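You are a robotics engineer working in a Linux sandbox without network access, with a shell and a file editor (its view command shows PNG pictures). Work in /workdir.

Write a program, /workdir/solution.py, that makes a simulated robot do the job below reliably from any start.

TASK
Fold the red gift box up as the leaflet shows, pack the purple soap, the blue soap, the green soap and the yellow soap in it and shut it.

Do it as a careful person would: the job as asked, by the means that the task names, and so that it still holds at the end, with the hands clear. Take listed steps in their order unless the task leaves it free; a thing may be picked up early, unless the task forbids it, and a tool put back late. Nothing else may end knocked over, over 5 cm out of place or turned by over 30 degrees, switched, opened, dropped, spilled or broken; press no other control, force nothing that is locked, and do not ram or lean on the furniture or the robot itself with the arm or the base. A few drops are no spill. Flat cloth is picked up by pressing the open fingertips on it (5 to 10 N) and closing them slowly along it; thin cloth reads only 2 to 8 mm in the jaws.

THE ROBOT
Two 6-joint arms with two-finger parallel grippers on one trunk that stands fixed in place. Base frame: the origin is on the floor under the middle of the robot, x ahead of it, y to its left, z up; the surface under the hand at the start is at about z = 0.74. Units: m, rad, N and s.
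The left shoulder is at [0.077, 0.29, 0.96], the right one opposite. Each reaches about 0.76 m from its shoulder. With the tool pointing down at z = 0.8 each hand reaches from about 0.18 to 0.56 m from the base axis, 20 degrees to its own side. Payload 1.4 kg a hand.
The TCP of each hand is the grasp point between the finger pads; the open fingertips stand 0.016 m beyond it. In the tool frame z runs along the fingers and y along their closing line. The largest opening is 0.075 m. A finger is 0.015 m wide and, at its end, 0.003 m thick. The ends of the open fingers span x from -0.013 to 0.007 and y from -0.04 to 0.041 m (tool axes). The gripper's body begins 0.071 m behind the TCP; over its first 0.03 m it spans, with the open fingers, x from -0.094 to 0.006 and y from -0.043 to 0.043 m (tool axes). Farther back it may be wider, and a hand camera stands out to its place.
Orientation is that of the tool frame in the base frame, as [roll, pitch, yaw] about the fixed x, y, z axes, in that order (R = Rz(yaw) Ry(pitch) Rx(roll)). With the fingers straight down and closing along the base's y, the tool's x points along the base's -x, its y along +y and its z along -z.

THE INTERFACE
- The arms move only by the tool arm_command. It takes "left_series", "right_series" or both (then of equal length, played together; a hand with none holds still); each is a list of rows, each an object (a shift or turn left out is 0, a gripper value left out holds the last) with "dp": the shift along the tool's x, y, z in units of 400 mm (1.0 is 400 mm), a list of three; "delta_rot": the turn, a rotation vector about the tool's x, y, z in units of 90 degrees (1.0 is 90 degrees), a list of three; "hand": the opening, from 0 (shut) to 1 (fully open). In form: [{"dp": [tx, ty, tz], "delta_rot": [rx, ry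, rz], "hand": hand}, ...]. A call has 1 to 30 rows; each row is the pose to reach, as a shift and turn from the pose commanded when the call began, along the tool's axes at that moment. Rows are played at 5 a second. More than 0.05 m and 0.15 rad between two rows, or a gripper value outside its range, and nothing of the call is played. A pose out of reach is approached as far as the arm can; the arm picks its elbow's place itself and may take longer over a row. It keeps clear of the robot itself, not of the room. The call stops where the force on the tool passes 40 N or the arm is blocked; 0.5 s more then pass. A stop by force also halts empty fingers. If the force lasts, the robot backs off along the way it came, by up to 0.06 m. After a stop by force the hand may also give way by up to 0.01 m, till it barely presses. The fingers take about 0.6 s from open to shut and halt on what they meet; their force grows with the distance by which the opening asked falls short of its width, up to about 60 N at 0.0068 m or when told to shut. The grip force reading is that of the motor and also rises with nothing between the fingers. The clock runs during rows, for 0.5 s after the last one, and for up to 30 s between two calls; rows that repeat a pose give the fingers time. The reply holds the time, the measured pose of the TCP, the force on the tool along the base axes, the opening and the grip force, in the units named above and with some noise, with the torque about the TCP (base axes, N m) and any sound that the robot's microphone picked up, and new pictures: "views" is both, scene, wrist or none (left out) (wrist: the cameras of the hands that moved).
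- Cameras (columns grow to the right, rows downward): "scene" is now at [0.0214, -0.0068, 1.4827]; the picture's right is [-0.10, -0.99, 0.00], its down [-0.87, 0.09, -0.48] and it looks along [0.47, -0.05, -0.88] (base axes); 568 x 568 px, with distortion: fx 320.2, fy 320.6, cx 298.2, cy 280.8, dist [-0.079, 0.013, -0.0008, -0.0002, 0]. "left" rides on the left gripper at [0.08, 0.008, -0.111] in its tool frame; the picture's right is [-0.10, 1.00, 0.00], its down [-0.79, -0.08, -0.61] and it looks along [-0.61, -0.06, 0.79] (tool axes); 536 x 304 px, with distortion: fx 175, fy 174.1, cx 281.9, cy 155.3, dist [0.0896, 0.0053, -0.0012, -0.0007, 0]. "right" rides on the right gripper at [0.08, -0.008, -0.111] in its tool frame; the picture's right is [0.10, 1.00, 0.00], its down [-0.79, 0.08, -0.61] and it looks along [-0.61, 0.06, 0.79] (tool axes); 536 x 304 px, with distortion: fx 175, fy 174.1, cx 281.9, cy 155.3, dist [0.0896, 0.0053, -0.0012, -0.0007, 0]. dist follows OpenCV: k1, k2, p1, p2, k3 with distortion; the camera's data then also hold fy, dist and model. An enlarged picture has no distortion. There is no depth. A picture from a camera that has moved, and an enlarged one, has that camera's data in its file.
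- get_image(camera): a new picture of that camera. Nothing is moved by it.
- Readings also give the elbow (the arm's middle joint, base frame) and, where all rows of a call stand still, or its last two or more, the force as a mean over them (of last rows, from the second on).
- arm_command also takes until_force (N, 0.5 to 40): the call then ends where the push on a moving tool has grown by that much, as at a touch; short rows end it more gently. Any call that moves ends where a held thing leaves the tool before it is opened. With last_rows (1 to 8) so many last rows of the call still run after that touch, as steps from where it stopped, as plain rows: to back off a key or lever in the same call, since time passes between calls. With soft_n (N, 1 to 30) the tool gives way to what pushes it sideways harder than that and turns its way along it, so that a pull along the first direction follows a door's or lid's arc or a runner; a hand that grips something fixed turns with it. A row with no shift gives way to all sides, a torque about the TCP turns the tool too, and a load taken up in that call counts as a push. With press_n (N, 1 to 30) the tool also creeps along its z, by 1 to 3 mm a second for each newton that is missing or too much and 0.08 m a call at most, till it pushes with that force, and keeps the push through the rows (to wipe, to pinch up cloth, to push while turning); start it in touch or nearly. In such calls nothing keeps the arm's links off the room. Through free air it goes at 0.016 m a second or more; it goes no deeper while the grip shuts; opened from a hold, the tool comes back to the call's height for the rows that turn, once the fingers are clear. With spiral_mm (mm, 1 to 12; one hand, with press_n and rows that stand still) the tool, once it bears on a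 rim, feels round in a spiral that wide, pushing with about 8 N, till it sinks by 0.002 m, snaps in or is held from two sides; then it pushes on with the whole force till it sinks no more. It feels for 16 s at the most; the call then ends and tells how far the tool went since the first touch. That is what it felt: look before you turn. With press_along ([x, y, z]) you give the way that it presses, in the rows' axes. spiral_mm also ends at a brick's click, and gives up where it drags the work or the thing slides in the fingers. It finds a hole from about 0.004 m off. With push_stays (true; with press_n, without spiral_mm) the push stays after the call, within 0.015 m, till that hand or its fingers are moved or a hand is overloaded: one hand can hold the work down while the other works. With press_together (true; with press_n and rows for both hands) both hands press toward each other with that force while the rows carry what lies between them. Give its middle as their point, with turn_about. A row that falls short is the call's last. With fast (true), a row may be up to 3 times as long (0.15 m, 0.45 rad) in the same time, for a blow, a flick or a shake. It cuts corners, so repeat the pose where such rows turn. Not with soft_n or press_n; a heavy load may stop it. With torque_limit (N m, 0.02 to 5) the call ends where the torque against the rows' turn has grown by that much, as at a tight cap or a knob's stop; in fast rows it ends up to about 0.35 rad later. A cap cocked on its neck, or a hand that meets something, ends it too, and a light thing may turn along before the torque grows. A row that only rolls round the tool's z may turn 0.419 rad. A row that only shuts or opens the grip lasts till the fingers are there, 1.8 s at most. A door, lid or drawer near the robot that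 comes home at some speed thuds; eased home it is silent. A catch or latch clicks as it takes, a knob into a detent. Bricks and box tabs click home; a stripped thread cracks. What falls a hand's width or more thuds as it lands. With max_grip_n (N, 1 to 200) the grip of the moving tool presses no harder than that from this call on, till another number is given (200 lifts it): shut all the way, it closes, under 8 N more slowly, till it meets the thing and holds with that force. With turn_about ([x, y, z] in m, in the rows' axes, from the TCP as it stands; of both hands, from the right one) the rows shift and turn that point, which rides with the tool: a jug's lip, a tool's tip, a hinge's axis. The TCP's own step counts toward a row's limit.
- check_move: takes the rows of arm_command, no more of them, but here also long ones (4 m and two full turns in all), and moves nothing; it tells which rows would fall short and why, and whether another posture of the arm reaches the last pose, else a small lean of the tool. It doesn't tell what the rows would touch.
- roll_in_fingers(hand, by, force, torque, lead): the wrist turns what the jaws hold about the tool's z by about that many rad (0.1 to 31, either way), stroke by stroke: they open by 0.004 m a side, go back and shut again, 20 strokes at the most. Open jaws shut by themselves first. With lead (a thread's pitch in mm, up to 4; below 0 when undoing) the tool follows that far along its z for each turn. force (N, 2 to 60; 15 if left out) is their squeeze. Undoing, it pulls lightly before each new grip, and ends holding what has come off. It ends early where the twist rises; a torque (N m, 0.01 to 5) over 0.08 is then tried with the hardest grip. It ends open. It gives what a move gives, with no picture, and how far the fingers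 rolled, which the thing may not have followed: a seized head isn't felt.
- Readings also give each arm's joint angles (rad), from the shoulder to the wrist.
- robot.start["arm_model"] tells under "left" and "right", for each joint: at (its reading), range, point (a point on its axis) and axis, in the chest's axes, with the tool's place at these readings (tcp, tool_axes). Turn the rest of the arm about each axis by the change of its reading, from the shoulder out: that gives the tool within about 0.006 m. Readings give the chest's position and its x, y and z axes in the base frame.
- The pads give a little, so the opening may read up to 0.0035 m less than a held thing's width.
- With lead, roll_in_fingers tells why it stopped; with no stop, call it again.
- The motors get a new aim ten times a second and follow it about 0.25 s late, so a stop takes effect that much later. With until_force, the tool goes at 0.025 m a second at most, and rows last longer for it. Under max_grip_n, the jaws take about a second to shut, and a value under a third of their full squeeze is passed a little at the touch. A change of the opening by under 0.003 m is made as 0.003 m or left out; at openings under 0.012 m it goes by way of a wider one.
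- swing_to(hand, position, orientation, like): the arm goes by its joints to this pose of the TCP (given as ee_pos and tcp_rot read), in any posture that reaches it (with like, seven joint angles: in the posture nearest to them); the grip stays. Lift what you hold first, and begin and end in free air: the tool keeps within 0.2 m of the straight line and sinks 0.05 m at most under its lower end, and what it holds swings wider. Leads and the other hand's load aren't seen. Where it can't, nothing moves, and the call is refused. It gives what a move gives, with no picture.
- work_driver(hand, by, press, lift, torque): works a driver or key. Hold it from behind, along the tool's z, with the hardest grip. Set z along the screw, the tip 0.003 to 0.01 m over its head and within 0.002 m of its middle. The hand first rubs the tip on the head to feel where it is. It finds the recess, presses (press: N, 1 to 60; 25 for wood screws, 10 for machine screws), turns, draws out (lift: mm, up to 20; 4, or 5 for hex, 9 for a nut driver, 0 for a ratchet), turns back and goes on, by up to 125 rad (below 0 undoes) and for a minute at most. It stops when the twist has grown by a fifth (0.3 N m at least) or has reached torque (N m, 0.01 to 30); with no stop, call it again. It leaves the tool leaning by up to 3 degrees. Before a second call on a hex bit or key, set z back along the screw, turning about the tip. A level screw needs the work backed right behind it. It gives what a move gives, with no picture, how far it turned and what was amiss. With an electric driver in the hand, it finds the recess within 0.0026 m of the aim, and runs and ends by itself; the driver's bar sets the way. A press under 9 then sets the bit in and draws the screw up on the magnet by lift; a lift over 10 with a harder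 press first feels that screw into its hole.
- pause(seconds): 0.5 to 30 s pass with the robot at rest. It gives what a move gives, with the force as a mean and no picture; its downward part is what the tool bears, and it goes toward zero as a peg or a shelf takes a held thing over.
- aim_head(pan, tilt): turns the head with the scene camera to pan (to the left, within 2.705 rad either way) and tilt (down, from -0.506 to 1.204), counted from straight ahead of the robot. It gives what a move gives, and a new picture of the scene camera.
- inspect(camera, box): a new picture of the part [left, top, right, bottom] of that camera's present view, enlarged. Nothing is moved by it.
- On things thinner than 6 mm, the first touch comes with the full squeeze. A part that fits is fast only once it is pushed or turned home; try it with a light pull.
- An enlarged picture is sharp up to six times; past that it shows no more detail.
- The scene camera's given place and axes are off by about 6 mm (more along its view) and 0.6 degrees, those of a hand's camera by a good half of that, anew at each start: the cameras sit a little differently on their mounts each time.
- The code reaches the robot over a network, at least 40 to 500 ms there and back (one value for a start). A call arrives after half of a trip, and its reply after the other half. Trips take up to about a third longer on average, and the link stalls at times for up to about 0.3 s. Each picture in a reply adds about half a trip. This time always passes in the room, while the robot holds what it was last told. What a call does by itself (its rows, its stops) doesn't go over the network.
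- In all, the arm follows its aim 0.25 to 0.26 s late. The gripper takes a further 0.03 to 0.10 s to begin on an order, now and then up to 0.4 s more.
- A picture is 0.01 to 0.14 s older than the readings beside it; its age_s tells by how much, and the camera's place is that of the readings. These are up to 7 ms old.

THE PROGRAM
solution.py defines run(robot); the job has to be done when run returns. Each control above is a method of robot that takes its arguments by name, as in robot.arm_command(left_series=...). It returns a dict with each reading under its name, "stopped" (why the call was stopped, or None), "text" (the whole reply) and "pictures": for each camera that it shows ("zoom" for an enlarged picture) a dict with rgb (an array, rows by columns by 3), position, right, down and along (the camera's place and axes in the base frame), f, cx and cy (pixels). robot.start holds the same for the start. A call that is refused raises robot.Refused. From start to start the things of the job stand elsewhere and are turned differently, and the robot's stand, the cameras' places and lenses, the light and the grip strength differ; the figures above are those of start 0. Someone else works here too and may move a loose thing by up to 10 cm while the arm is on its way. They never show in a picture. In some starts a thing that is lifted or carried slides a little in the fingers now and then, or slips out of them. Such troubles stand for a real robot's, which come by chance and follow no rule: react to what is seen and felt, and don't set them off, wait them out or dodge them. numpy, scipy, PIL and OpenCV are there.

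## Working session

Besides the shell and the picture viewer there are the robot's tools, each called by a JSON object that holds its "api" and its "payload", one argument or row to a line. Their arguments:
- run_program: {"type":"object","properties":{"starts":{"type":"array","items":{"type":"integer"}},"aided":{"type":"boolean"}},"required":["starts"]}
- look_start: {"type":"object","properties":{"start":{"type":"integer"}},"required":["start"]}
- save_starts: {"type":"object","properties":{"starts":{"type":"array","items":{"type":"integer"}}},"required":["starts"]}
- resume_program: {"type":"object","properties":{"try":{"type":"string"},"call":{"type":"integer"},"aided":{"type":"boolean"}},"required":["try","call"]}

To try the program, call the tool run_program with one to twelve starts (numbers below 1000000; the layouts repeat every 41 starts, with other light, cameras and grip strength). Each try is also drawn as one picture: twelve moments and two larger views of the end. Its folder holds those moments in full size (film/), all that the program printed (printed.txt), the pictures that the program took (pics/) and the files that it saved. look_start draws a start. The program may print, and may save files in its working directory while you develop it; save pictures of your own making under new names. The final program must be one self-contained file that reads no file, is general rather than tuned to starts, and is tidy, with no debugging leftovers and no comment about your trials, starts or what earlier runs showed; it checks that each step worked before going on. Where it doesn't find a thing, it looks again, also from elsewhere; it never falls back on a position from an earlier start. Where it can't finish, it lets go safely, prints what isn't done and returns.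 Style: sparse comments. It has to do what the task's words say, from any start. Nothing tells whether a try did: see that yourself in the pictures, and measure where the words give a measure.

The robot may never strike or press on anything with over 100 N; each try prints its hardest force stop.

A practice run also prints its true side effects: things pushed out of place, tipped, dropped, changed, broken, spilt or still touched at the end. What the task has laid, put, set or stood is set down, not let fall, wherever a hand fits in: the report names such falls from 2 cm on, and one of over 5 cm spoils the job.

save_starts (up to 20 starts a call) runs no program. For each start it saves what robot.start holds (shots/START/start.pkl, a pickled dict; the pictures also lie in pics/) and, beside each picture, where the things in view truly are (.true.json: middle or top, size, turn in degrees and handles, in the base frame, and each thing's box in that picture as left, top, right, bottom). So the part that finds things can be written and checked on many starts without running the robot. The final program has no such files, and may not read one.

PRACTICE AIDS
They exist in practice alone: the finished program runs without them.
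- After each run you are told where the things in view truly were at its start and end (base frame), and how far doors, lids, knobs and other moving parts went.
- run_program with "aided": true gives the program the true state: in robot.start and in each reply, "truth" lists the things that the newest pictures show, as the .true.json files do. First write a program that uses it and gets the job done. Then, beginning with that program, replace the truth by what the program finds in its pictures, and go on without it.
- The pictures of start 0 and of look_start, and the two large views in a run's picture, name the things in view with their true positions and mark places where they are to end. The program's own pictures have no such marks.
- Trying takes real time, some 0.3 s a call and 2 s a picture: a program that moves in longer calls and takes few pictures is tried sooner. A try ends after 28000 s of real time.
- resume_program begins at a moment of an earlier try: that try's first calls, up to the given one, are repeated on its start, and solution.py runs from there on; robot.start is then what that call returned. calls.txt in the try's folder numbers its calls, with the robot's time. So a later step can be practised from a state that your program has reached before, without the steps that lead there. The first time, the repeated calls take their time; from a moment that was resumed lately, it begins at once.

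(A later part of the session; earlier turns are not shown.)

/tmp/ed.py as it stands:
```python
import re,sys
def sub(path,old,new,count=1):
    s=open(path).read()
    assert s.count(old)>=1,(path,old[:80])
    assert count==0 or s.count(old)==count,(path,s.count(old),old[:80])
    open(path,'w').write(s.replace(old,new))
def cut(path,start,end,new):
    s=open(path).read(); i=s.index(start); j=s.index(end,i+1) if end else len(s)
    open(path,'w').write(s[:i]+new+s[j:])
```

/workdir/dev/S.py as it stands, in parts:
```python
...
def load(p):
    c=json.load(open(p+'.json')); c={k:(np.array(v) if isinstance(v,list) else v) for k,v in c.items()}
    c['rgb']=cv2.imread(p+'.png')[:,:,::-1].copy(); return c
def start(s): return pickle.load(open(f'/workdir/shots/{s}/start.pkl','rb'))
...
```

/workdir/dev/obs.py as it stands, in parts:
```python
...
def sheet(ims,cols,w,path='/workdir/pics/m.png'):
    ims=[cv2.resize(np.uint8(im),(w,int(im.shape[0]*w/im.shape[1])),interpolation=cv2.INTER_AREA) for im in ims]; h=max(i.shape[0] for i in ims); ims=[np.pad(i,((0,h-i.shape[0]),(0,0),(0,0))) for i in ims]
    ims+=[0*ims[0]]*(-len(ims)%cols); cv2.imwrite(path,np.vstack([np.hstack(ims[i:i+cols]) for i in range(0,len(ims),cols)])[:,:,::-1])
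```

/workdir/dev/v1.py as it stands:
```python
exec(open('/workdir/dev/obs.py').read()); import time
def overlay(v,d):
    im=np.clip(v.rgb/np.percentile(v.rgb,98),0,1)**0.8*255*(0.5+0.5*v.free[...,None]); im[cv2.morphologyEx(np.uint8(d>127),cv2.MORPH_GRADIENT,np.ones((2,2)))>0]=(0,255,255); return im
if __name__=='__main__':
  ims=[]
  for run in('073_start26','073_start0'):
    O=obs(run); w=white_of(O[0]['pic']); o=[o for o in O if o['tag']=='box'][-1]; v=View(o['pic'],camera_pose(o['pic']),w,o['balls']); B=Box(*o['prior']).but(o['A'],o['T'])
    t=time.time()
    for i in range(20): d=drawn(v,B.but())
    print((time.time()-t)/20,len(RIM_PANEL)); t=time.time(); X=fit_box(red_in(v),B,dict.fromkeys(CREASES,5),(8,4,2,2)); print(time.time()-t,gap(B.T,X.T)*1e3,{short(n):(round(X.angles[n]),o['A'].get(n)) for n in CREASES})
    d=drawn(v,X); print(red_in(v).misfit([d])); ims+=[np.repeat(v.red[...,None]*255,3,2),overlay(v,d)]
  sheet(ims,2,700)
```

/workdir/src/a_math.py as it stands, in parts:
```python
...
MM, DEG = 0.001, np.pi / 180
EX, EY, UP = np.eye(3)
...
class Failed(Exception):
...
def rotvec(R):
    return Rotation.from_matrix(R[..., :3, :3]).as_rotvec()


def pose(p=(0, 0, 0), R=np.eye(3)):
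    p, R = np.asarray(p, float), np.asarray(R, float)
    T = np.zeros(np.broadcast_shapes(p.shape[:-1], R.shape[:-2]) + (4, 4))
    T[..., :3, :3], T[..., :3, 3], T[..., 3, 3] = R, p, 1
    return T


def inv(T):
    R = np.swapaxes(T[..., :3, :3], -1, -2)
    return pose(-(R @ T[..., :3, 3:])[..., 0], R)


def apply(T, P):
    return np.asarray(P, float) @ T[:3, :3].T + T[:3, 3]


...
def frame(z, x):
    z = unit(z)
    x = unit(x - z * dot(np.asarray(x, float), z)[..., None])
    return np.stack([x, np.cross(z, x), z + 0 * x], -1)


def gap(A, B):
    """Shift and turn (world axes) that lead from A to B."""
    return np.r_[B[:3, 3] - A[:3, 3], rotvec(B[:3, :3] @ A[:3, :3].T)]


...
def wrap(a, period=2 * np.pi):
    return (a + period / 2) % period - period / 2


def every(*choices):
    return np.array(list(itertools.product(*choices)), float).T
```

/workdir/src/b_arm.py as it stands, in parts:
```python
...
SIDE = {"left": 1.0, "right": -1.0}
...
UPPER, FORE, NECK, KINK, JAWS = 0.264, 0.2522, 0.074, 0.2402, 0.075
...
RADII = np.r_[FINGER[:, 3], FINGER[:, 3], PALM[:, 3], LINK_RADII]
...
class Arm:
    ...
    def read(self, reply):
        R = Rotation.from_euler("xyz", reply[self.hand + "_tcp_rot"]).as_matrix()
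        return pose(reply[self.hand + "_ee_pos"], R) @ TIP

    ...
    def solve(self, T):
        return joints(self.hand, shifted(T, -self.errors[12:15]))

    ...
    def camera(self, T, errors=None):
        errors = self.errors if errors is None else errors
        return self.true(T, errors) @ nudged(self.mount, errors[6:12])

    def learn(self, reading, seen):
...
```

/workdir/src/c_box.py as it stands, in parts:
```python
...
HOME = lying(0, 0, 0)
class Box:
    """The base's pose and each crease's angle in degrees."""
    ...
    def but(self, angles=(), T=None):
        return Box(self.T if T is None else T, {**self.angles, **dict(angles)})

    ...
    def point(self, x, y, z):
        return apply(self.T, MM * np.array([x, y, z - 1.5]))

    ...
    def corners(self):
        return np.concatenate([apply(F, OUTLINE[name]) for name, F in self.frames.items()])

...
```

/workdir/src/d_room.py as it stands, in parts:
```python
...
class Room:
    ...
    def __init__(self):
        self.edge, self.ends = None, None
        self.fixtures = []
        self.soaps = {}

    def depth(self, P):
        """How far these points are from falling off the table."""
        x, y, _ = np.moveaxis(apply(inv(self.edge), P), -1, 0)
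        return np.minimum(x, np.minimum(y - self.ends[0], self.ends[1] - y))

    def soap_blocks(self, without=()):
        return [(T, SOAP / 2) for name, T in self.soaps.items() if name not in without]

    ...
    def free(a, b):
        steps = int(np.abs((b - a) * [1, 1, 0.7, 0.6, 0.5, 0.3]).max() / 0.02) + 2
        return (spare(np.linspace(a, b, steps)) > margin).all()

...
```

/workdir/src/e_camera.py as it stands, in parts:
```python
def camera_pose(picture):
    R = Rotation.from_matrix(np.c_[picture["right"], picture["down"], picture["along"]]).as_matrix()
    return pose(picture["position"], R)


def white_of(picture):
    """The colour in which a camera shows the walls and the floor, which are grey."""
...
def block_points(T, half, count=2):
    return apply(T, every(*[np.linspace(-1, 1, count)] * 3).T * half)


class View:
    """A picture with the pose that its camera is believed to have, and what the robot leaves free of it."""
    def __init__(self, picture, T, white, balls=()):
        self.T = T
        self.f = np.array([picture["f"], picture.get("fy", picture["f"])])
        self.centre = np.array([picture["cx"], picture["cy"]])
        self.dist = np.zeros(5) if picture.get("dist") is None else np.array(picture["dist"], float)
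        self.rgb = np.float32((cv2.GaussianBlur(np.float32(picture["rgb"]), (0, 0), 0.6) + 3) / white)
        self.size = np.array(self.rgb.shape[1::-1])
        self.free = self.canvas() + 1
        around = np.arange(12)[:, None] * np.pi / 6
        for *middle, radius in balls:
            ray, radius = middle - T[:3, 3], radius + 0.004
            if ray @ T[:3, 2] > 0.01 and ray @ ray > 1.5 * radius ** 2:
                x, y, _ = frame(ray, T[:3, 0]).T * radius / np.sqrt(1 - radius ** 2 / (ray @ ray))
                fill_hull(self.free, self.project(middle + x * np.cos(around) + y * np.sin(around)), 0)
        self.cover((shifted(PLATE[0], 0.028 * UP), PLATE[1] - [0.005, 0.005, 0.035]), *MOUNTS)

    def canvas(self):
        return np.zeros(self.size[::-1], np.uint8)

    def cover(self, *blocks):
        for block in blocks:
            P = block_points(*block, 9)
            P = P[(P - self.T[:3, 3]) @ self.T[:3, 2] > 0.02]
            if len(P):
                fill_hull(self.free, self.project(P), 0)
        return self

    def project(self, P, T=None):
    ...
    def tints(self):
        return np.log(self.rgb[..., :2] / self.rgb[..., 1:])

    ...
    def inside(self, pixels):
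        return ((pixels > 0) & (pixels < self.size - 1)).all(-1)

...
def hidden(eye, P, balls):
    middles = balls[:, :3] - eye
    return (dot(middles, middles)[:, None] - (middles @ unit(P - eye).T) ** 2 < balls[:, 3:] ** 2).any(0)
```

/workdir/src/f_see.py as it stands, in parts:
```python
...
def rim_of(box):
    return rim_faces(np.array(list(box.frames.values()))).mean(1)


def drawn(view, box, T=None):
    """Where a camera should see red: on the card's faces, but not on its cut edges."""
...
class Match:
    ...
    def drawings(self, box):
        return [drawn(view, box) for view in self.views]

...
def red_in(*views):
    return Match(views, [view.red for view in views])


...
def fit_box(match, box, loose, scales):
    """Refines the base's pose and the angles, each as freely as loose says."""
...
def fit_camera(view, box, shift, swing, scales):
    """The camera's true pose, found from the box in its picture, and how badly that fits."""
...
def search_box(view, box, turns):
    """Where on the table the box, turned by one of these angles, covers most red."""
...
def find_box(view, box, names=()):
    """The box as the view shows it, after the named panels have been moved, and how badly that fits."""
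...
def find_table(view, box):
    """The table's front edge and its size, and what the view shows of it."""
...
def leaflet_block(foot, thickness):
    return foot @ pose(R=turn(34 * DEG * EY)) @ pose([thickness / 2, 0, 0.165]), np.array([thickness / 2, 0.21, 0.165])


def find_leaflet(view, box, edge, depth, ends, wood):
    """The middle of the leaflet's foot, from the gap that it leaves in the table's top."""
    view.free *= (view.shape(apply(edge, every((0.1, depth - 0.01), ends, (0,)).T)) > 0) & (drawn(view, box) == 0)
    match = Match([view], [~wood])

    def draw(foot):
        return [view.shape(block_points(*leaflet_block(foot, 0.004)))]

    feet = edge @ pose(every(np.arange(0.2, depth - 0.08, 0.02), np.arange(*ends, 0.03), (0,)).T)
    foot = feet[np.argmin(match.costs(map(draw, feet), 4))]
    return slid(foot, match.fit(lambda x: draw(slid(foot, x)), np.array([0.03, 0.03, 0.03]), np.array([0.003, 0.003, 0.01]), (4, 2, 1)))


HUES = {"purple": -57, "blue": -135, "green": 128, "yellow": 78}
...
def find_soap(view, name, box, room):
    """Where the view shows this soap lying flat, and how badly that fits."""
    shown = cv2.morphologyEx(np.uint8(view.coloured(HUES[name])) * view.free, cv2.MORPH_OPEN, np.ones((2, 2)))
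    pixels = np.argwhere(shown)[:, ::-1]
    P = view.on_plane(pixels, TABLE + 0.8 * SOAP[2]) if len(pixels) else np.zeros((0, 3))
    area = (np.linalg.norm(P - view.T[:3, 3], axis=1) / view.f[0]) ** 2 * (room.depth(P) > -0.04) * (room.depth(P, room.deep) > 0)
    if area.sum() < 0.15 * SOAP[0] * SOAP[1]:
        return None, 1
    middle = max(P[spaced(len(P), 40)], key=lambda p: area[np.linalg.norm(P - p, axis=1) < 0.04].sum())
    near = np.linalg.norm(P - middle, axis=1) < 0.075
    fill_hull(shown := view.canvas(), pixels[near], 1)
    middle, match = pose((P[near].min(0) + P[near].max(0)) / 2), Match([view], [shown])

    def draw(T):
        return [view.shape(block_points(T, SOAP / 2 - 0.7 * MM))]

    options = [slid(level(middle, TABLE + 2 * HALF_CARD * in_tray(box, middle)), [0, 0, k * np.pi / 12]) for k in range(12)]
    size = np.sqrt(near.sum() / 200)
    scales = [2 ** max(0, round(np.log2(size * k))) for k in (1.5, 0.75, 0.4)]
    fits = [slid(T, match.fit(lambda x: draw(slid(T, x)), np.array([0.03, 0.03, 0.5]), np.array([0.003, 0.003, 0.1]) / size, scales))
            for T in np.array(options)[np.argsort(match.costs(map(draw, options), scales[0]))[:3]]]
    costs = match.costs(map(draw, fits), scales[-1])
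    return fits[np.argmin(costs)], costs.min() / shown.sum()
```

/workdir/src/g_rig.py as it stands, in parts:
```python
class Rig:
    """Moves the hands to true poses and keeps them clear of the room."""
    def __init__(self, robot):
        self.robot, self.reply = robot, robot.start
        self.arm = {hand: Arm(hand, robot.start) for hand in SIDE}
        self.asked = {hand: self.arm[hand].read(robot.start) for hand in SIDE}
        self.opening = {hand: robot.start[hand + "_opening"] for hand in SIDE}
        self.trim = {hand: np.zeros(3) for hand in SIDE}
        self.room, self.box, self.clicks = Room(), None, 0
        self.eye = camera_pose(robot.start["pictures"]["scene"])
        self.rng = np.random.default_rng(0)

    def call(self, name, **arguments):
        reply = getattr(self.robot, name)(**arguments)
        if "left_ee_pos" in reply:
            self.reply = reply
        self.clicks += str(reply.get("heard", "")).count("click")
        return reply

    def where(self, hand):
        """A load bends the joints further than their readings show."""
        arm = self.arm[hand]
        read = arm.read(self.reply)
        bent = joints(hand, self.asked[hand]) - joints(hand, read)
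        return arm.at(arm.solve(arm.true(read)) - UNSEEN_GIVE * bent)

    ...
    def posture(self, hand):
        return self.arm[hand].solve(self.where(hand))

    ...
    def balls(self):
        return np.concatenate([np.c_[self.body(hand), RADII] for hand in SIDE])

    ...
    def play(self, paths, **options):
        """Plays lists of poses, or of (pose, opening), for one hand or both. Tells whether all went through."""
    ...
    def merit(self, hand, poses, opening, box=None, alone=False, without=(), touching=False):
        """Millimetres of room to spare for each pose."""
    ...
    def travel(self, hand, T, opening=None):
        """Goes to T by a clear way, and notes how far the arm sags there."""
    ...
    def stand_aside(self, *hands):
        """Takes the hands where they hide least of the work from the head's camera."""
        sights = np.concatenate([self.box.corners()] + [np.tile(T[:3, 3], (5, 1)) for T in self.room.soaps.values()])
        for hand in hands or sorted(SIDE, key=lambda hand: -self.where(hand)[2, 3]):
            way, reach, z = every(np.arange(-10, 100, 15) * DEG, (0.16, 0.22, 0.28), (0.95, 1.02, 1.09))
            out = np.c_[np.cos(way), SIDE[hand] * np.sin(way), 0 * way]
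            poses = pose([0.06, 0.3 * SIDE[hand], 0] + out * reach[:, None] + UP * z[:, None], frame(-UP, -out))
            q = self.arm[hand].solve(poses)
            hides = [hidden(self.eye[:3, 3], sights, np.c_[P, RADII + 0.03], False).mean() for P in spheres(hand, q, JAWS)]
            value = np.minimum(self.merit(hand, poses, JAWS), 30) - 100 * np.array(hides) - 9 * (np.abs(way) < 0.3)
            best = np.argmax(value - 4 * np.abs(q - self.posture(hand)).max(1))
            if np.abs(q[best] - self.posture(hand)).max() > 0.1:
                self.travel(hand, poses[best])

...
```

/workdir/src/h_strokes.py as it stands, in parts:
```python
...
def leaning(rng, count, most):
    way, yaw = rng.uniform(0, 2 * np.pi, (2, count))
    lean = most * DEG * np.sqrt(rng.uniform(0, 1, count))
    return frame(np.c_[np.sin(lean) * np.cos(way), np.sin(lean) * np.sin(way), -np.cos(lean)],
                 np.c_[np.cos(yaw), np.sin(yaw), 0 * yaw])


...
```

```bash
cd /workdir; cat > /tmp/e.py <<'E'
exec(open('/workdir/dev/ed.py').read())
f='/workdir/src/d_room.py'
sub(f,'''        self.edge, self.ends = None, None
        self.fixtures = []
''','''        self.edge, self.deep, self.ends = None, None, None
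        self.fixtures, self.leaflet = [], []
''')
sub(f,"return np.minimum(x, np.minimum(y - self.ends[0], self.ends[1] - y))","return np.minimum.reduce([x, self.deep - x, y - self.ends[0], self.ends[1] - y])")
f='/workdir/src/f_see.py'
sub(f," * (room.depth(P) > -0.04) * (room.depth(P, room.deep) > 0)"," * (room.depth(P) > -0.04)")
f='/workdir/src/e_camera.py'
sub(f,'''        self.free = self.canvas() + 1
''','''        black = cv2.morphologyEx(np.uint8((self.rgb.max(-1) < 70) & (self.tints[..., 0] < 0.1)), cv2.MORPH_OPEN, np.ones((5, 5)))
        self.free = 1 - cv2.dilate(black, np.ones((5, 5)))
''')
f='/workdir/src/g_rig.py'
sub(f,'''        self.eye = camera_pose(robot.start["pictures"]["scene"])
''','''        self.white = {camera: white_of(picture) for camera, picture in robot.start["pictures"].items()}
        self.scene, self.skew = None, np.eye(4)
''')
sub(f,"hidden(self.eye[:3, 3], sights, np.c_[P, RADII + 0.03], False)","hidden(self.scene.T[:3, 3], sights, np.c_[P, RADII + 0.03])")
open('/workdir/src/j_eyes.py','w').write('''def view_of(rig, camera, picture=None):
    picture = picture or rig.call("get_image", camera=camera)["pictures"][camera]
    T = rig.arm[camera].camera(rig.arm[camera].read(rig.reply)) if camera in SIDE else camera_pose(picture) @ rig.skew
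    return View(picture, T, rig.white[camera], rig.balls()).cover(*rig.room.leaflet)


def close_view(rig, P, frame=None):
    """An enlarged picture of these points from the head's camera."""
    pixels = rig.scene.project(P)
    low, high = pixels.min(0), pixels.max(0)
    half = np.clip((high - low).max() / 2 + 18, 48, rig.scene.size.min() / 2)
    middle = np.clip((low + high) / 2, half, rig.scene.size - half)
    reply = rig.call("inspect", camera="scene", box=np.r_[middle - half, middle + half].astype(int).tolist())
    return view_of(rig, "scene", reply["pictures"]["zoom"])


def survey(rig):
    """Finds the blank, the table and the leaflet, and sets the head's camera right by the blank."""
    ready = {hand: pose([0.2, 0.33 * s, 1.05], frame(-UP, -EX)) for hand, s in SIDE.items()}
    rig.play({hand: [pose(np.r_[rig.where(hand)[:2, 3], 1.05], T[:3, :3]), T] for hand, T in ready.items()})
    pan, tilt = rig.robot.start["head pan, tilt"]
    for swing in (0, 0.45, -0.45, 0.9, -0.9):
        if swing:
            rig.call("aim_head", pan=pan + swing, tilt=tilt)
        rig.scene = view_of(rig, "scene")
        match = red_in(rig.scene)
        box = fit_box(match, search_box(rig.scene, Box(HOME), np.arange(72) * 5 * DEG), {}, (8, 4, 2, 1))
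        if match.misfit(match.drawings(box)) < 0.3:
            break
    else:
        raise Failed("the red gift box is not to be seen")
    view = close_view(rig, box.corners())
    rig.skew = inv(view.T) @ fit_camera(view, box, 0.008, 0.01, (4, 2, 1, 1))[0]
    rig.box, rig.scene.T, room = box, rig.scene.T @ rig.skew, rig.room
    room.edge, room.deep, room.ends, wood = find_table(rig.scene, box)
    foot = find_leaflet(rig.scene, box, room, wood)
    room.leaflet = [leaflet_block(foot, 0.02)]
    room.fixtures = [leaflet_block(foot, 0.2), (room.edge @ pose([room.deep + 0.1, 0, 0]), np.array([0.1, 2, 2]))]


def see_box(rig, names=()):
    """Looks where the box is now and how the named panels stand."""
    room = rig.room
    for attempt in range(3):
        rig.stand_aside()
        view = close_view(rig, np.r_[rig.box.corners(), rig.box.but(dict.fromkeys(names, 0)).corners()])
        before, (rig.box, misfit) = rig.box, find_box(view.cover(*room.soap_blocks()), rig.box, names)
        rig.last_look = view
        if misfit > 0.4:
            rig.box = search_box(view_of(rig, "scene"), before, np.arange(72) * 5 * DEG)
        if np.abs(gap(before.T, rig.box.T)[:2]).max() < 0.025:
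            return


def box_still_there(rig):
    """Whether no red shows where the last look at the box found none."""
    before = rig.last_look
    now = close_view(rig, before.framed)
    new = np.uint8((now.red > 0.8) & (cv2.dilate(before.red, np.ones((5, 5))) < 0.3)) * before.free
    return cv2.morphologyEx(new, cv2.MORPH_OPEN, np.ones((3, 3))).sum() < 150


def looks_at(rig, hand, P, middle, spread):
    """Free poses of a hand over the table, and the share of these points that its camera takes in from each."""
    arm, view = rig.arm[hand], view_of(rig, hand, rig.robot.start["pictures"][hand])
    poses = pose(middle + rig.rng.uniform(-1, 1, (2500, 3)) * spread, leaning(rig.rng, 2500, 50))
    poses = poses[rig.merit(hand, poses, JAWS) > 20]
    pixels = np.array([view.project(P, T @ arm.mount) for T in poses]).reshape(len(poses), len(P), 2)
    return poses, (view.inside(pixels) & ~((pixels[..., 1] > 130) & (np.abs(pixels[..., 0] - 280) < 140))).mean(1)


def viewpoints(rig, hand, count):
    """Postures as unlike each other as can be from which the hand's camera sees much of the blank."""
    poses, share = looks_at(rig, hand, rim_of(rig.box), rig.box.point(0, 0, 100), [0.16, 0.2, 0.047])
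    poses = poses[share > min(0.4, 0.7 * share.max())]
    Q = rig.arm[hand].solve(poses)
    chosen = [np.argmin(np.abs(Q - rig.posture(hand)).max(1))]
    while len(chosen) < count:
        chosen.append(np.argmax(np.linalg.norm((Q[:, None] - Q[chosen]) * [2, 2, 1, 1, 1, 0.6], axis=-1).min(1)))
    tour = chosen[:1]
    while len(tour) < len(set(chosen)):
        tour.append(min(set(chosen) - set(tour), key=lambda k: np.abs(Q[k] - Q[tour[-1]]).max()))
    return poses[tour]


def calibrate(rig):
    """Learns each arm's errors from how its camera sees the blank."""
    for hand, arm in rig.arm.items():
        for T in viewpoints(rig, hand, 8):
            rig.travel(hand, T, JAWS)
            view = view_of(rig, hand).cover(*rig.room.soap_blocks())
            seen, misfit = fit_camera(view, rig.box, 0.015, 0.06, (16, 16, 8, 8, 4, 2, 1, 1))
            if misfit < 0.15:
                arm.learn(arm.read(rig.reply), seen)
        rig.stand_aside(hand)
''')
f='/workdir/src/f_see.py'
sub(f,"def find_leaflet(view, box, edge, depth, ends, wood):","def find_leaflet(view, box, room, wood):")
sub(f,"apply(edge, every((0.1, depth - 0.01), ends, (0,)).T)","apply(room.edge, every((0.1, room.deep - 0.01), room.ends, (0,)).T)")
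sub(f,"edge @ pose(every(np.arange(0.2, depth - 0.08, 0.02), np.arange(*ends, 0.03), (0,)).T)","room.edge @ pose(every(np.arange(0.2, room.deep - 0.08, 0.02), np.arange(*room.ends, 0.03), (0,)).T)")
E
python /tmp/e.py; cat > dev/v3.py <<'E'
# survey on the saved start pictures
exec(open('/workdir/dev/v1.py').read().split("if __name__")[0])
ims=[]
for s in map(int,sys.argv[1:]):
    t0=time.time(); st=start(s); rig=Rig(type('R',(),dict(start=st))); v=view_of(rig,'scene',st['pictures']['scene']); L=LAY[s%41]; room=rig.room
    m=red_in(v); B=fit_box(m,search_box(v,Box(HOME),np.arange(72)*5*DEG),{},(8,4,2,1)); mf=m.misfit(m.drawings(B)); d=gap(L['T'],B.T)
    room.edge,room.deep,room.ends,wood=find_table(v,B); free=v.free.copy(); foot=find_leaflet(v,B,room,wood); v.free=free
    E=inv(L['edge'])@room.edge; Fo=inv(L['edge'])@foot; y=apply(inv(L['edge']),L['leaflet'][:3,3])[1]; v.cover(leaflet_block(foot,0.02))
    out=[]; im=overlay(v,drawn(v,B)); im[wood]=im[wood]*0.6+[0,100,0]
    for n in HUES:
        T,f=find_soap(v,n,B,room)
        if T is None: out.append('-'); continue
        U=min(L['soaps'],key=lambda U:np.linalg.norm(U[:2,3]-T[:2,3])); e=gap(U,T); out.append('%.0f,%.0f,%.0f(%.2f)'%((e-d)[0]*1e3,(e-d)[1]*1e3,wrap(e[5],np.pi)/DEG,f))
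    here=apply(inv(room.edge),apply(L['edge'],[0,apply(inv(L['edge']),L['T'][:3,3])[1],0]))[0]
    print(s,'box %.0f %.0f %.1f (%.2f)'%(d[0]*1e3,d[1]*1e3,d[5]/DEG,mf),'edge %.0f %.1f deep %.0f ends %.0f %.0f'%(-here*1e3,rotvec(E)[2]/DEG,room.deep*1e3,(room.ends[0]-L['ends'][1]+1.23)*1e3,(room.ends[1]-L['ends'][1])*1e3),'leaf %.0f %.0f %.1f'%(Fo[0,3]*1e3,(Fo[1,3]-y)*1e3,rotvec(Fo)[2]/DEG),*out,'%.1fs'%(time.time()-t0))
    for P in(block_points(*leaflet_block(foot,0.004)),apply(room.edge,every((0,room.deep),np.linspace(*room.ends,20),(0,)).T)): cv2.polylines(im,[np.int32(cv2.convexHull(np.float32(v.project(P))))],True,(255,255,0))
    ims.append(im)
sheet(ims[:12],4,440)
E
export OMP_NUM_THREADS=1 OPENBLAS_NUM_THREADS=1; python - <<'E'
import pickle
print([k for k in pickle.load(open('/workdir/shots/0/start.pkl','rb'))])
E
python dev/v3.py $(seq 0 40)
```

```text
['stopped', 'text', 'clock', 'left_ee_pos', 'left_tcp_rot', 'left_force', 'left_wrist_torque', 'left_opening', 'left_grip_force', 'left_joint angles', 'left_elbow', 'right_ee_pos', 'right_tcp_rot', 'right_force', 'right_wrist_torque', 'right_opening', 'right_grip_force', 'right_joint angles', 'right_elbow', 'chest position', 'chest axes', 'head pan, tilt', 'pictures', 'arm_model']
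0 box -4 4 -0.5 (0.04) edge 3 0.0 deep 520 ends 414 2 leaf 343 -87 0.0 - -7,-16,22(1.08) -2,-5,-0(0.04) -6,-5,-1(0.03) 1.3s
1 box 1 5 0.2 (0.04) edge 5 -0.7 deep 520 ends 398 14 leaf 345 5 0.7 -23,-14,-26(3.75) -23,-6,-1(1.62) -13,-8,24(0.73) -8,-8,2(0.23) 1.5s
2 box 10 1 0.4 (0.11) edge -32 -13.0 deep 475 ends 432 136 leaf 392 183 -11.0 - - -5,-10,82(0.13) - 0.9s
3 box 4 16 -0.6 (0.05) edge -71 -10.3 deep 507 ends 419 109 leaf 252 61 -9.9 -5,4,15(0.87) - -10,-0,-14(0.34) -1,-5,3(0.04) 1.4s
4 box 12 6 0.2 (0.05) edge -23 -5.8 deep 510 ends 409 65 leaf 352 12 -1.9 -17,-3,13(0.38) -14,-2,11(0.63) -8,-9,9(0.43) -1,-3,-2(0.08) 1.6s
5 box 8 -8 -0.3 (0.04) edge 16 -0.0 deep 532 ends 407 2 leaf 360 -56 0.5 -19,-7,-16(1.16) - -12,-6,12(0.71) -12,0,-14(0.35) 1.3s
6 box 1 -3 1.1 (0.05) edge 6 0.8 deep 533 ends 385 -3 leaf 354 22 0.5 -13,-6,20(0.52) - -10,-8,-2(0.38) -6,-1,-1(0.01) 1.3s
7 box -10 11 -0.9 (0.06) edge -3 -1.0 deep 512 ends 403 14 leaf 321 6 -2.2 0,-11,-23(0.30) - -9,-5,2(0.30) -6,-10,-1(0.02) 1.2s
8 box 1 15 -0.0 (0.05) edge -0 -0.0 deep 518 ends 426 5 leaf 326 25 0.2 -5,-6,1(0.04) -8,-8,-4(0.19) -11,7,-21(0.50) -12,-1,-5(0.28) 1.4s
9 box -11 13 -0.3 (0.05) edge -9 -0.5 deep 523 ends 14 2 leaf 330 -41 -0.5 -11,-1,23(0.64) - -9,-9,13(0.48) - 1.1s
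10 box 10 -10 0.0 (0.05) edge 20 -0.5 deep 528 ends 319 12 leaf 375 1 -0.2 -15,-0,-7(0.64) 10,242,18(0.22) -2,-2,-0(0.03) -6,-6,-1(0.17) 1.3s
11 box 1 6 0.5 (0.04) edge 3 0.5 deep 531 ends 362 -1 leaf 350 6 0.9 -3,-2,-5(0.20) - -2,-8,-10(0.32) 4,-21,-33(0.96) 1.2s
12 box 2 14 -0.1 (0.04) edge 3 -1.0 deep 531 ends 155 15 leaf 350 35 -0.6 4,-11,21(0.81) -2,-12,52(0.79) 3,3,-2(0.03) 0,-11,12(0.36) 1.4s
13 box -2 5 0.4 (0.04) edge 3 0.2 deep 520 ends 432 0 leaf 351 -13 0.8 -18,-6,-1(0.72) -32,-9,-75(4.15) -12,-7,12(0.50) -8,-0,4(0.02) 1.3s
14 box 3 5 -0.3 (0.05) edge 9 -0.3 deep 524 ends 31 6 leaf 349 9 0.3 -10,-9,10(0.67) -5,-7,1(0.21) -2,-3,1(0.02) -3,-5,3(0.02) 1.3s
15 box 0 6 -0.5 (0.05) edge 2 -0.5 deep 522 ends 280 6 leaf 345 51 0.7 1,-19,-27(1.86) 30,207,81(0.27) -9,-8,5(0.31) -8,2,16(0.16) 1.4s
16 box 6 7 -0.2 (0.06) edge 9 -0.5 deep 519 ends 429 11 leaf 342 0 -0.0 -7,-6,-4(0.12) - -9,-2,-0(0.06) -6,-6,-4(0.02) 1.2s
17 box -15 2 0.7 (0.07) edge -12 0.5 deep 518 ends 639 -3 leaf 328 41 0.6 -14,-2,-14(0.76) -26,-8,12(1.53) - - 1.0s
18 box -0 3 -0.7 (0.04) edge 6 -1.0 deep 516 ends 379 6 leaf 343 49 1.1 -3,-6,1(0.08) -2,-10,1(0.15) -6,-6,3(0.02) -6,-8,-2(0.02) 1.3s
19 box 6 -2 -0.2 (0.06) edge 15 0.0 deep 519 ends 301 2 leaf 353 4 -0.0 -12,-5,-24(0.62) -12,-0,5(1.84) -4,-9,-1(0.05) -6,-7,-9(0.03) 1.4s
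20 box -11 5 0.2 (0.05) edge -44 -8.5 deep 484 ends 432 100 leaf 354 51 -5.0 -6,-3,-16(0.26) - -12,-3,30(0.53) - 1.0s
21 box -4 13 0.2 (0.05) edge 3 0.5 deep 522 ends 310 -1 leaf 344 44 1.2 -9,-13,-28(0.48) - -5,-9,-2(0.07) -12,-11,6(0.28) 1.2s
22 box -1 12 -0.4 (0.04) edge -84 -19.2 deep 491 ends 571 183 leaf 334 146 -19.9 -2,0,1(0.04) - 0,-3,2(0.02) -2,-3,4(0.01) 1.1s
23 box -1 -1 0.4 (0.04) edge -2 -3.5 deep 501 ends 335 39 leaf 357 6 -0.6 -16,3,-13(1.07) - -12,-12,12(0.59) - 1.0s
24 box 0 9 -0.2 (0.06) edge 2 -0.5 deep 524 ends -12 5 leaf 342 -3 -0.7 -4,-5,4(0.07) - -0,-2,-1(0.05) -8,-0,4(0.12) 1.2s
25 box 3 -3 -0.6 (0.04) edge -82 -13.8 deep 505 ends 456 129 leaf 339 1 -12.2 -4,-11,1(0.31) -11,-5,-9(1.88) - -4,-7,1(0.17) 1.2s
26 box -2 -1 0.0 (0.03) edge 5 -0.8 deep 523 ends 126 10 leaf 344 16 -0.2 2,-5,6(0.12) -10,-19,-23(1.43) 2,-7,2(0.06) -2,-15,-15(0.25) 1.3s
27 box 7 10 0.2 (0.04) edge -42 -7.3 deep 516 ends 381 71 leaf 356 15 -2.5 -6,-0,-2(0.07) -14,-0,-13(1.03) -5,-3,2(0.02) -5,-6,1(0.04) 1.3s
28 box -9 -2 -0.1 (0.05) edge -105 -14.5 deep 487 ends 522 143 leaf 369 242 -13.9 -6,2,-17(0.70) -3,-15,-4(1.18) - -10,-2,-13(0.30) 1.2s
29 box 10 -1 -0.1 (0.06) edge 14 0.2 deep 531 ends 456 3 leaf 361 44 0.8 -4,-3,-1(0.07) -1,-13,0(0.82) -5,-10,-6(0.20) -7,-5,3(0.06) 1.3s
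30 box -4 4 0.2 (0.04) edge 2 -0.7 deep 520 ends 441 9 leaf 344 5 -1.0 -3,-4,5(0.07) - -8,1,-16(0.42) -8,-7,-3(0.17) 1.1s
31 box -4 5 0.9 (0.04) edge 4 0.2 deep 517 ends 352 3 leaf 341 5 0.3 -14,-2,-11(0.41) 98,209,69(0.13) -23,-2,-17(0.40) -16,-1,-6(0.20) 1.4s
32 box -6 12 -0.6 (0.04) edge -3 -0.5 deep 514 ends 91 5 leaf 332 3 -0.5 -4,-5,-8(0.25) -19,-17,27(1.54) -17,-9,16(0.52) -12,-7,3(0.03) 1.6s
33 box -10 13 0.5 (0.03) edge -7 0.2 deep 521 ends 211 -1 leaf 336 3 0.0 - - -7,1,13(0.26) -7,-5,1(0.03) 1.2s
34 box -12 3 -0.4 (0.04) edge -3 -0.5 deep 516 ends 373 6 leaf 335 -145 -0.9 -15,-2,-14(0.89) 20,295,58(0.18) -11,-4,-6(0.38) -9,-7,-1(0.04) 1.6s
35 box -6 -1 -0.1 (0.06) edge -63 -10.5 deep 436 ends 531 95 leaf 280 151 -12.5 -2,-15,1(0.64) -2,2,32(1.56) -12,-2,-18(0.50) -3,-6,-3(0.03) 1.5s
36 box 4 0 -0.0 (0.06) edge -51 -12.7 deep 505 ends 488 134 leaf 376 7 -6.7 -17,3,-13(1.44) -26,-6,45(1.44) -9,-8,5(0.38) -11,-3,-1(0.21) 1.5s
37 box -2 0 0.5 (0.04) edge -111 -22.3 deep 518 ends 614 210 leaf 550 588 -15.9 -4,-3,-3(0.06) - -7,-4,4(0.02) -2,-26,25(0.91) 1.2s
38 box 0 -3 0.3 (0.05) edge -81 -14.0 deep 472 ends 512 132 leaf 326 127 -16.3 -13,-11,-37(1.19) 148,257,70(0.06) -8,0,-9(0.52) -26,-22,-20(1.76) 1.4s
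39 box -16 -1 0.0 (0.04) edge -94 -20.7 deep 497 ends 290 130 leaf 290 23 -18.5 -5,-26,-26(1.01) -1,-25,22(2.13) -15,-26,-13(0.86) -14,-12,-4(0.23) 1.5s
40 box -14 2 0.7 (0.06) edge -3 0.2 deep 521 ends 447 -1 leaf 338 -6 1.5 -17,5,-23(1.12) -20,2,-9(1.94) -16,-2,13(0.51) -25,-0,17(0.49) 1.6s
```

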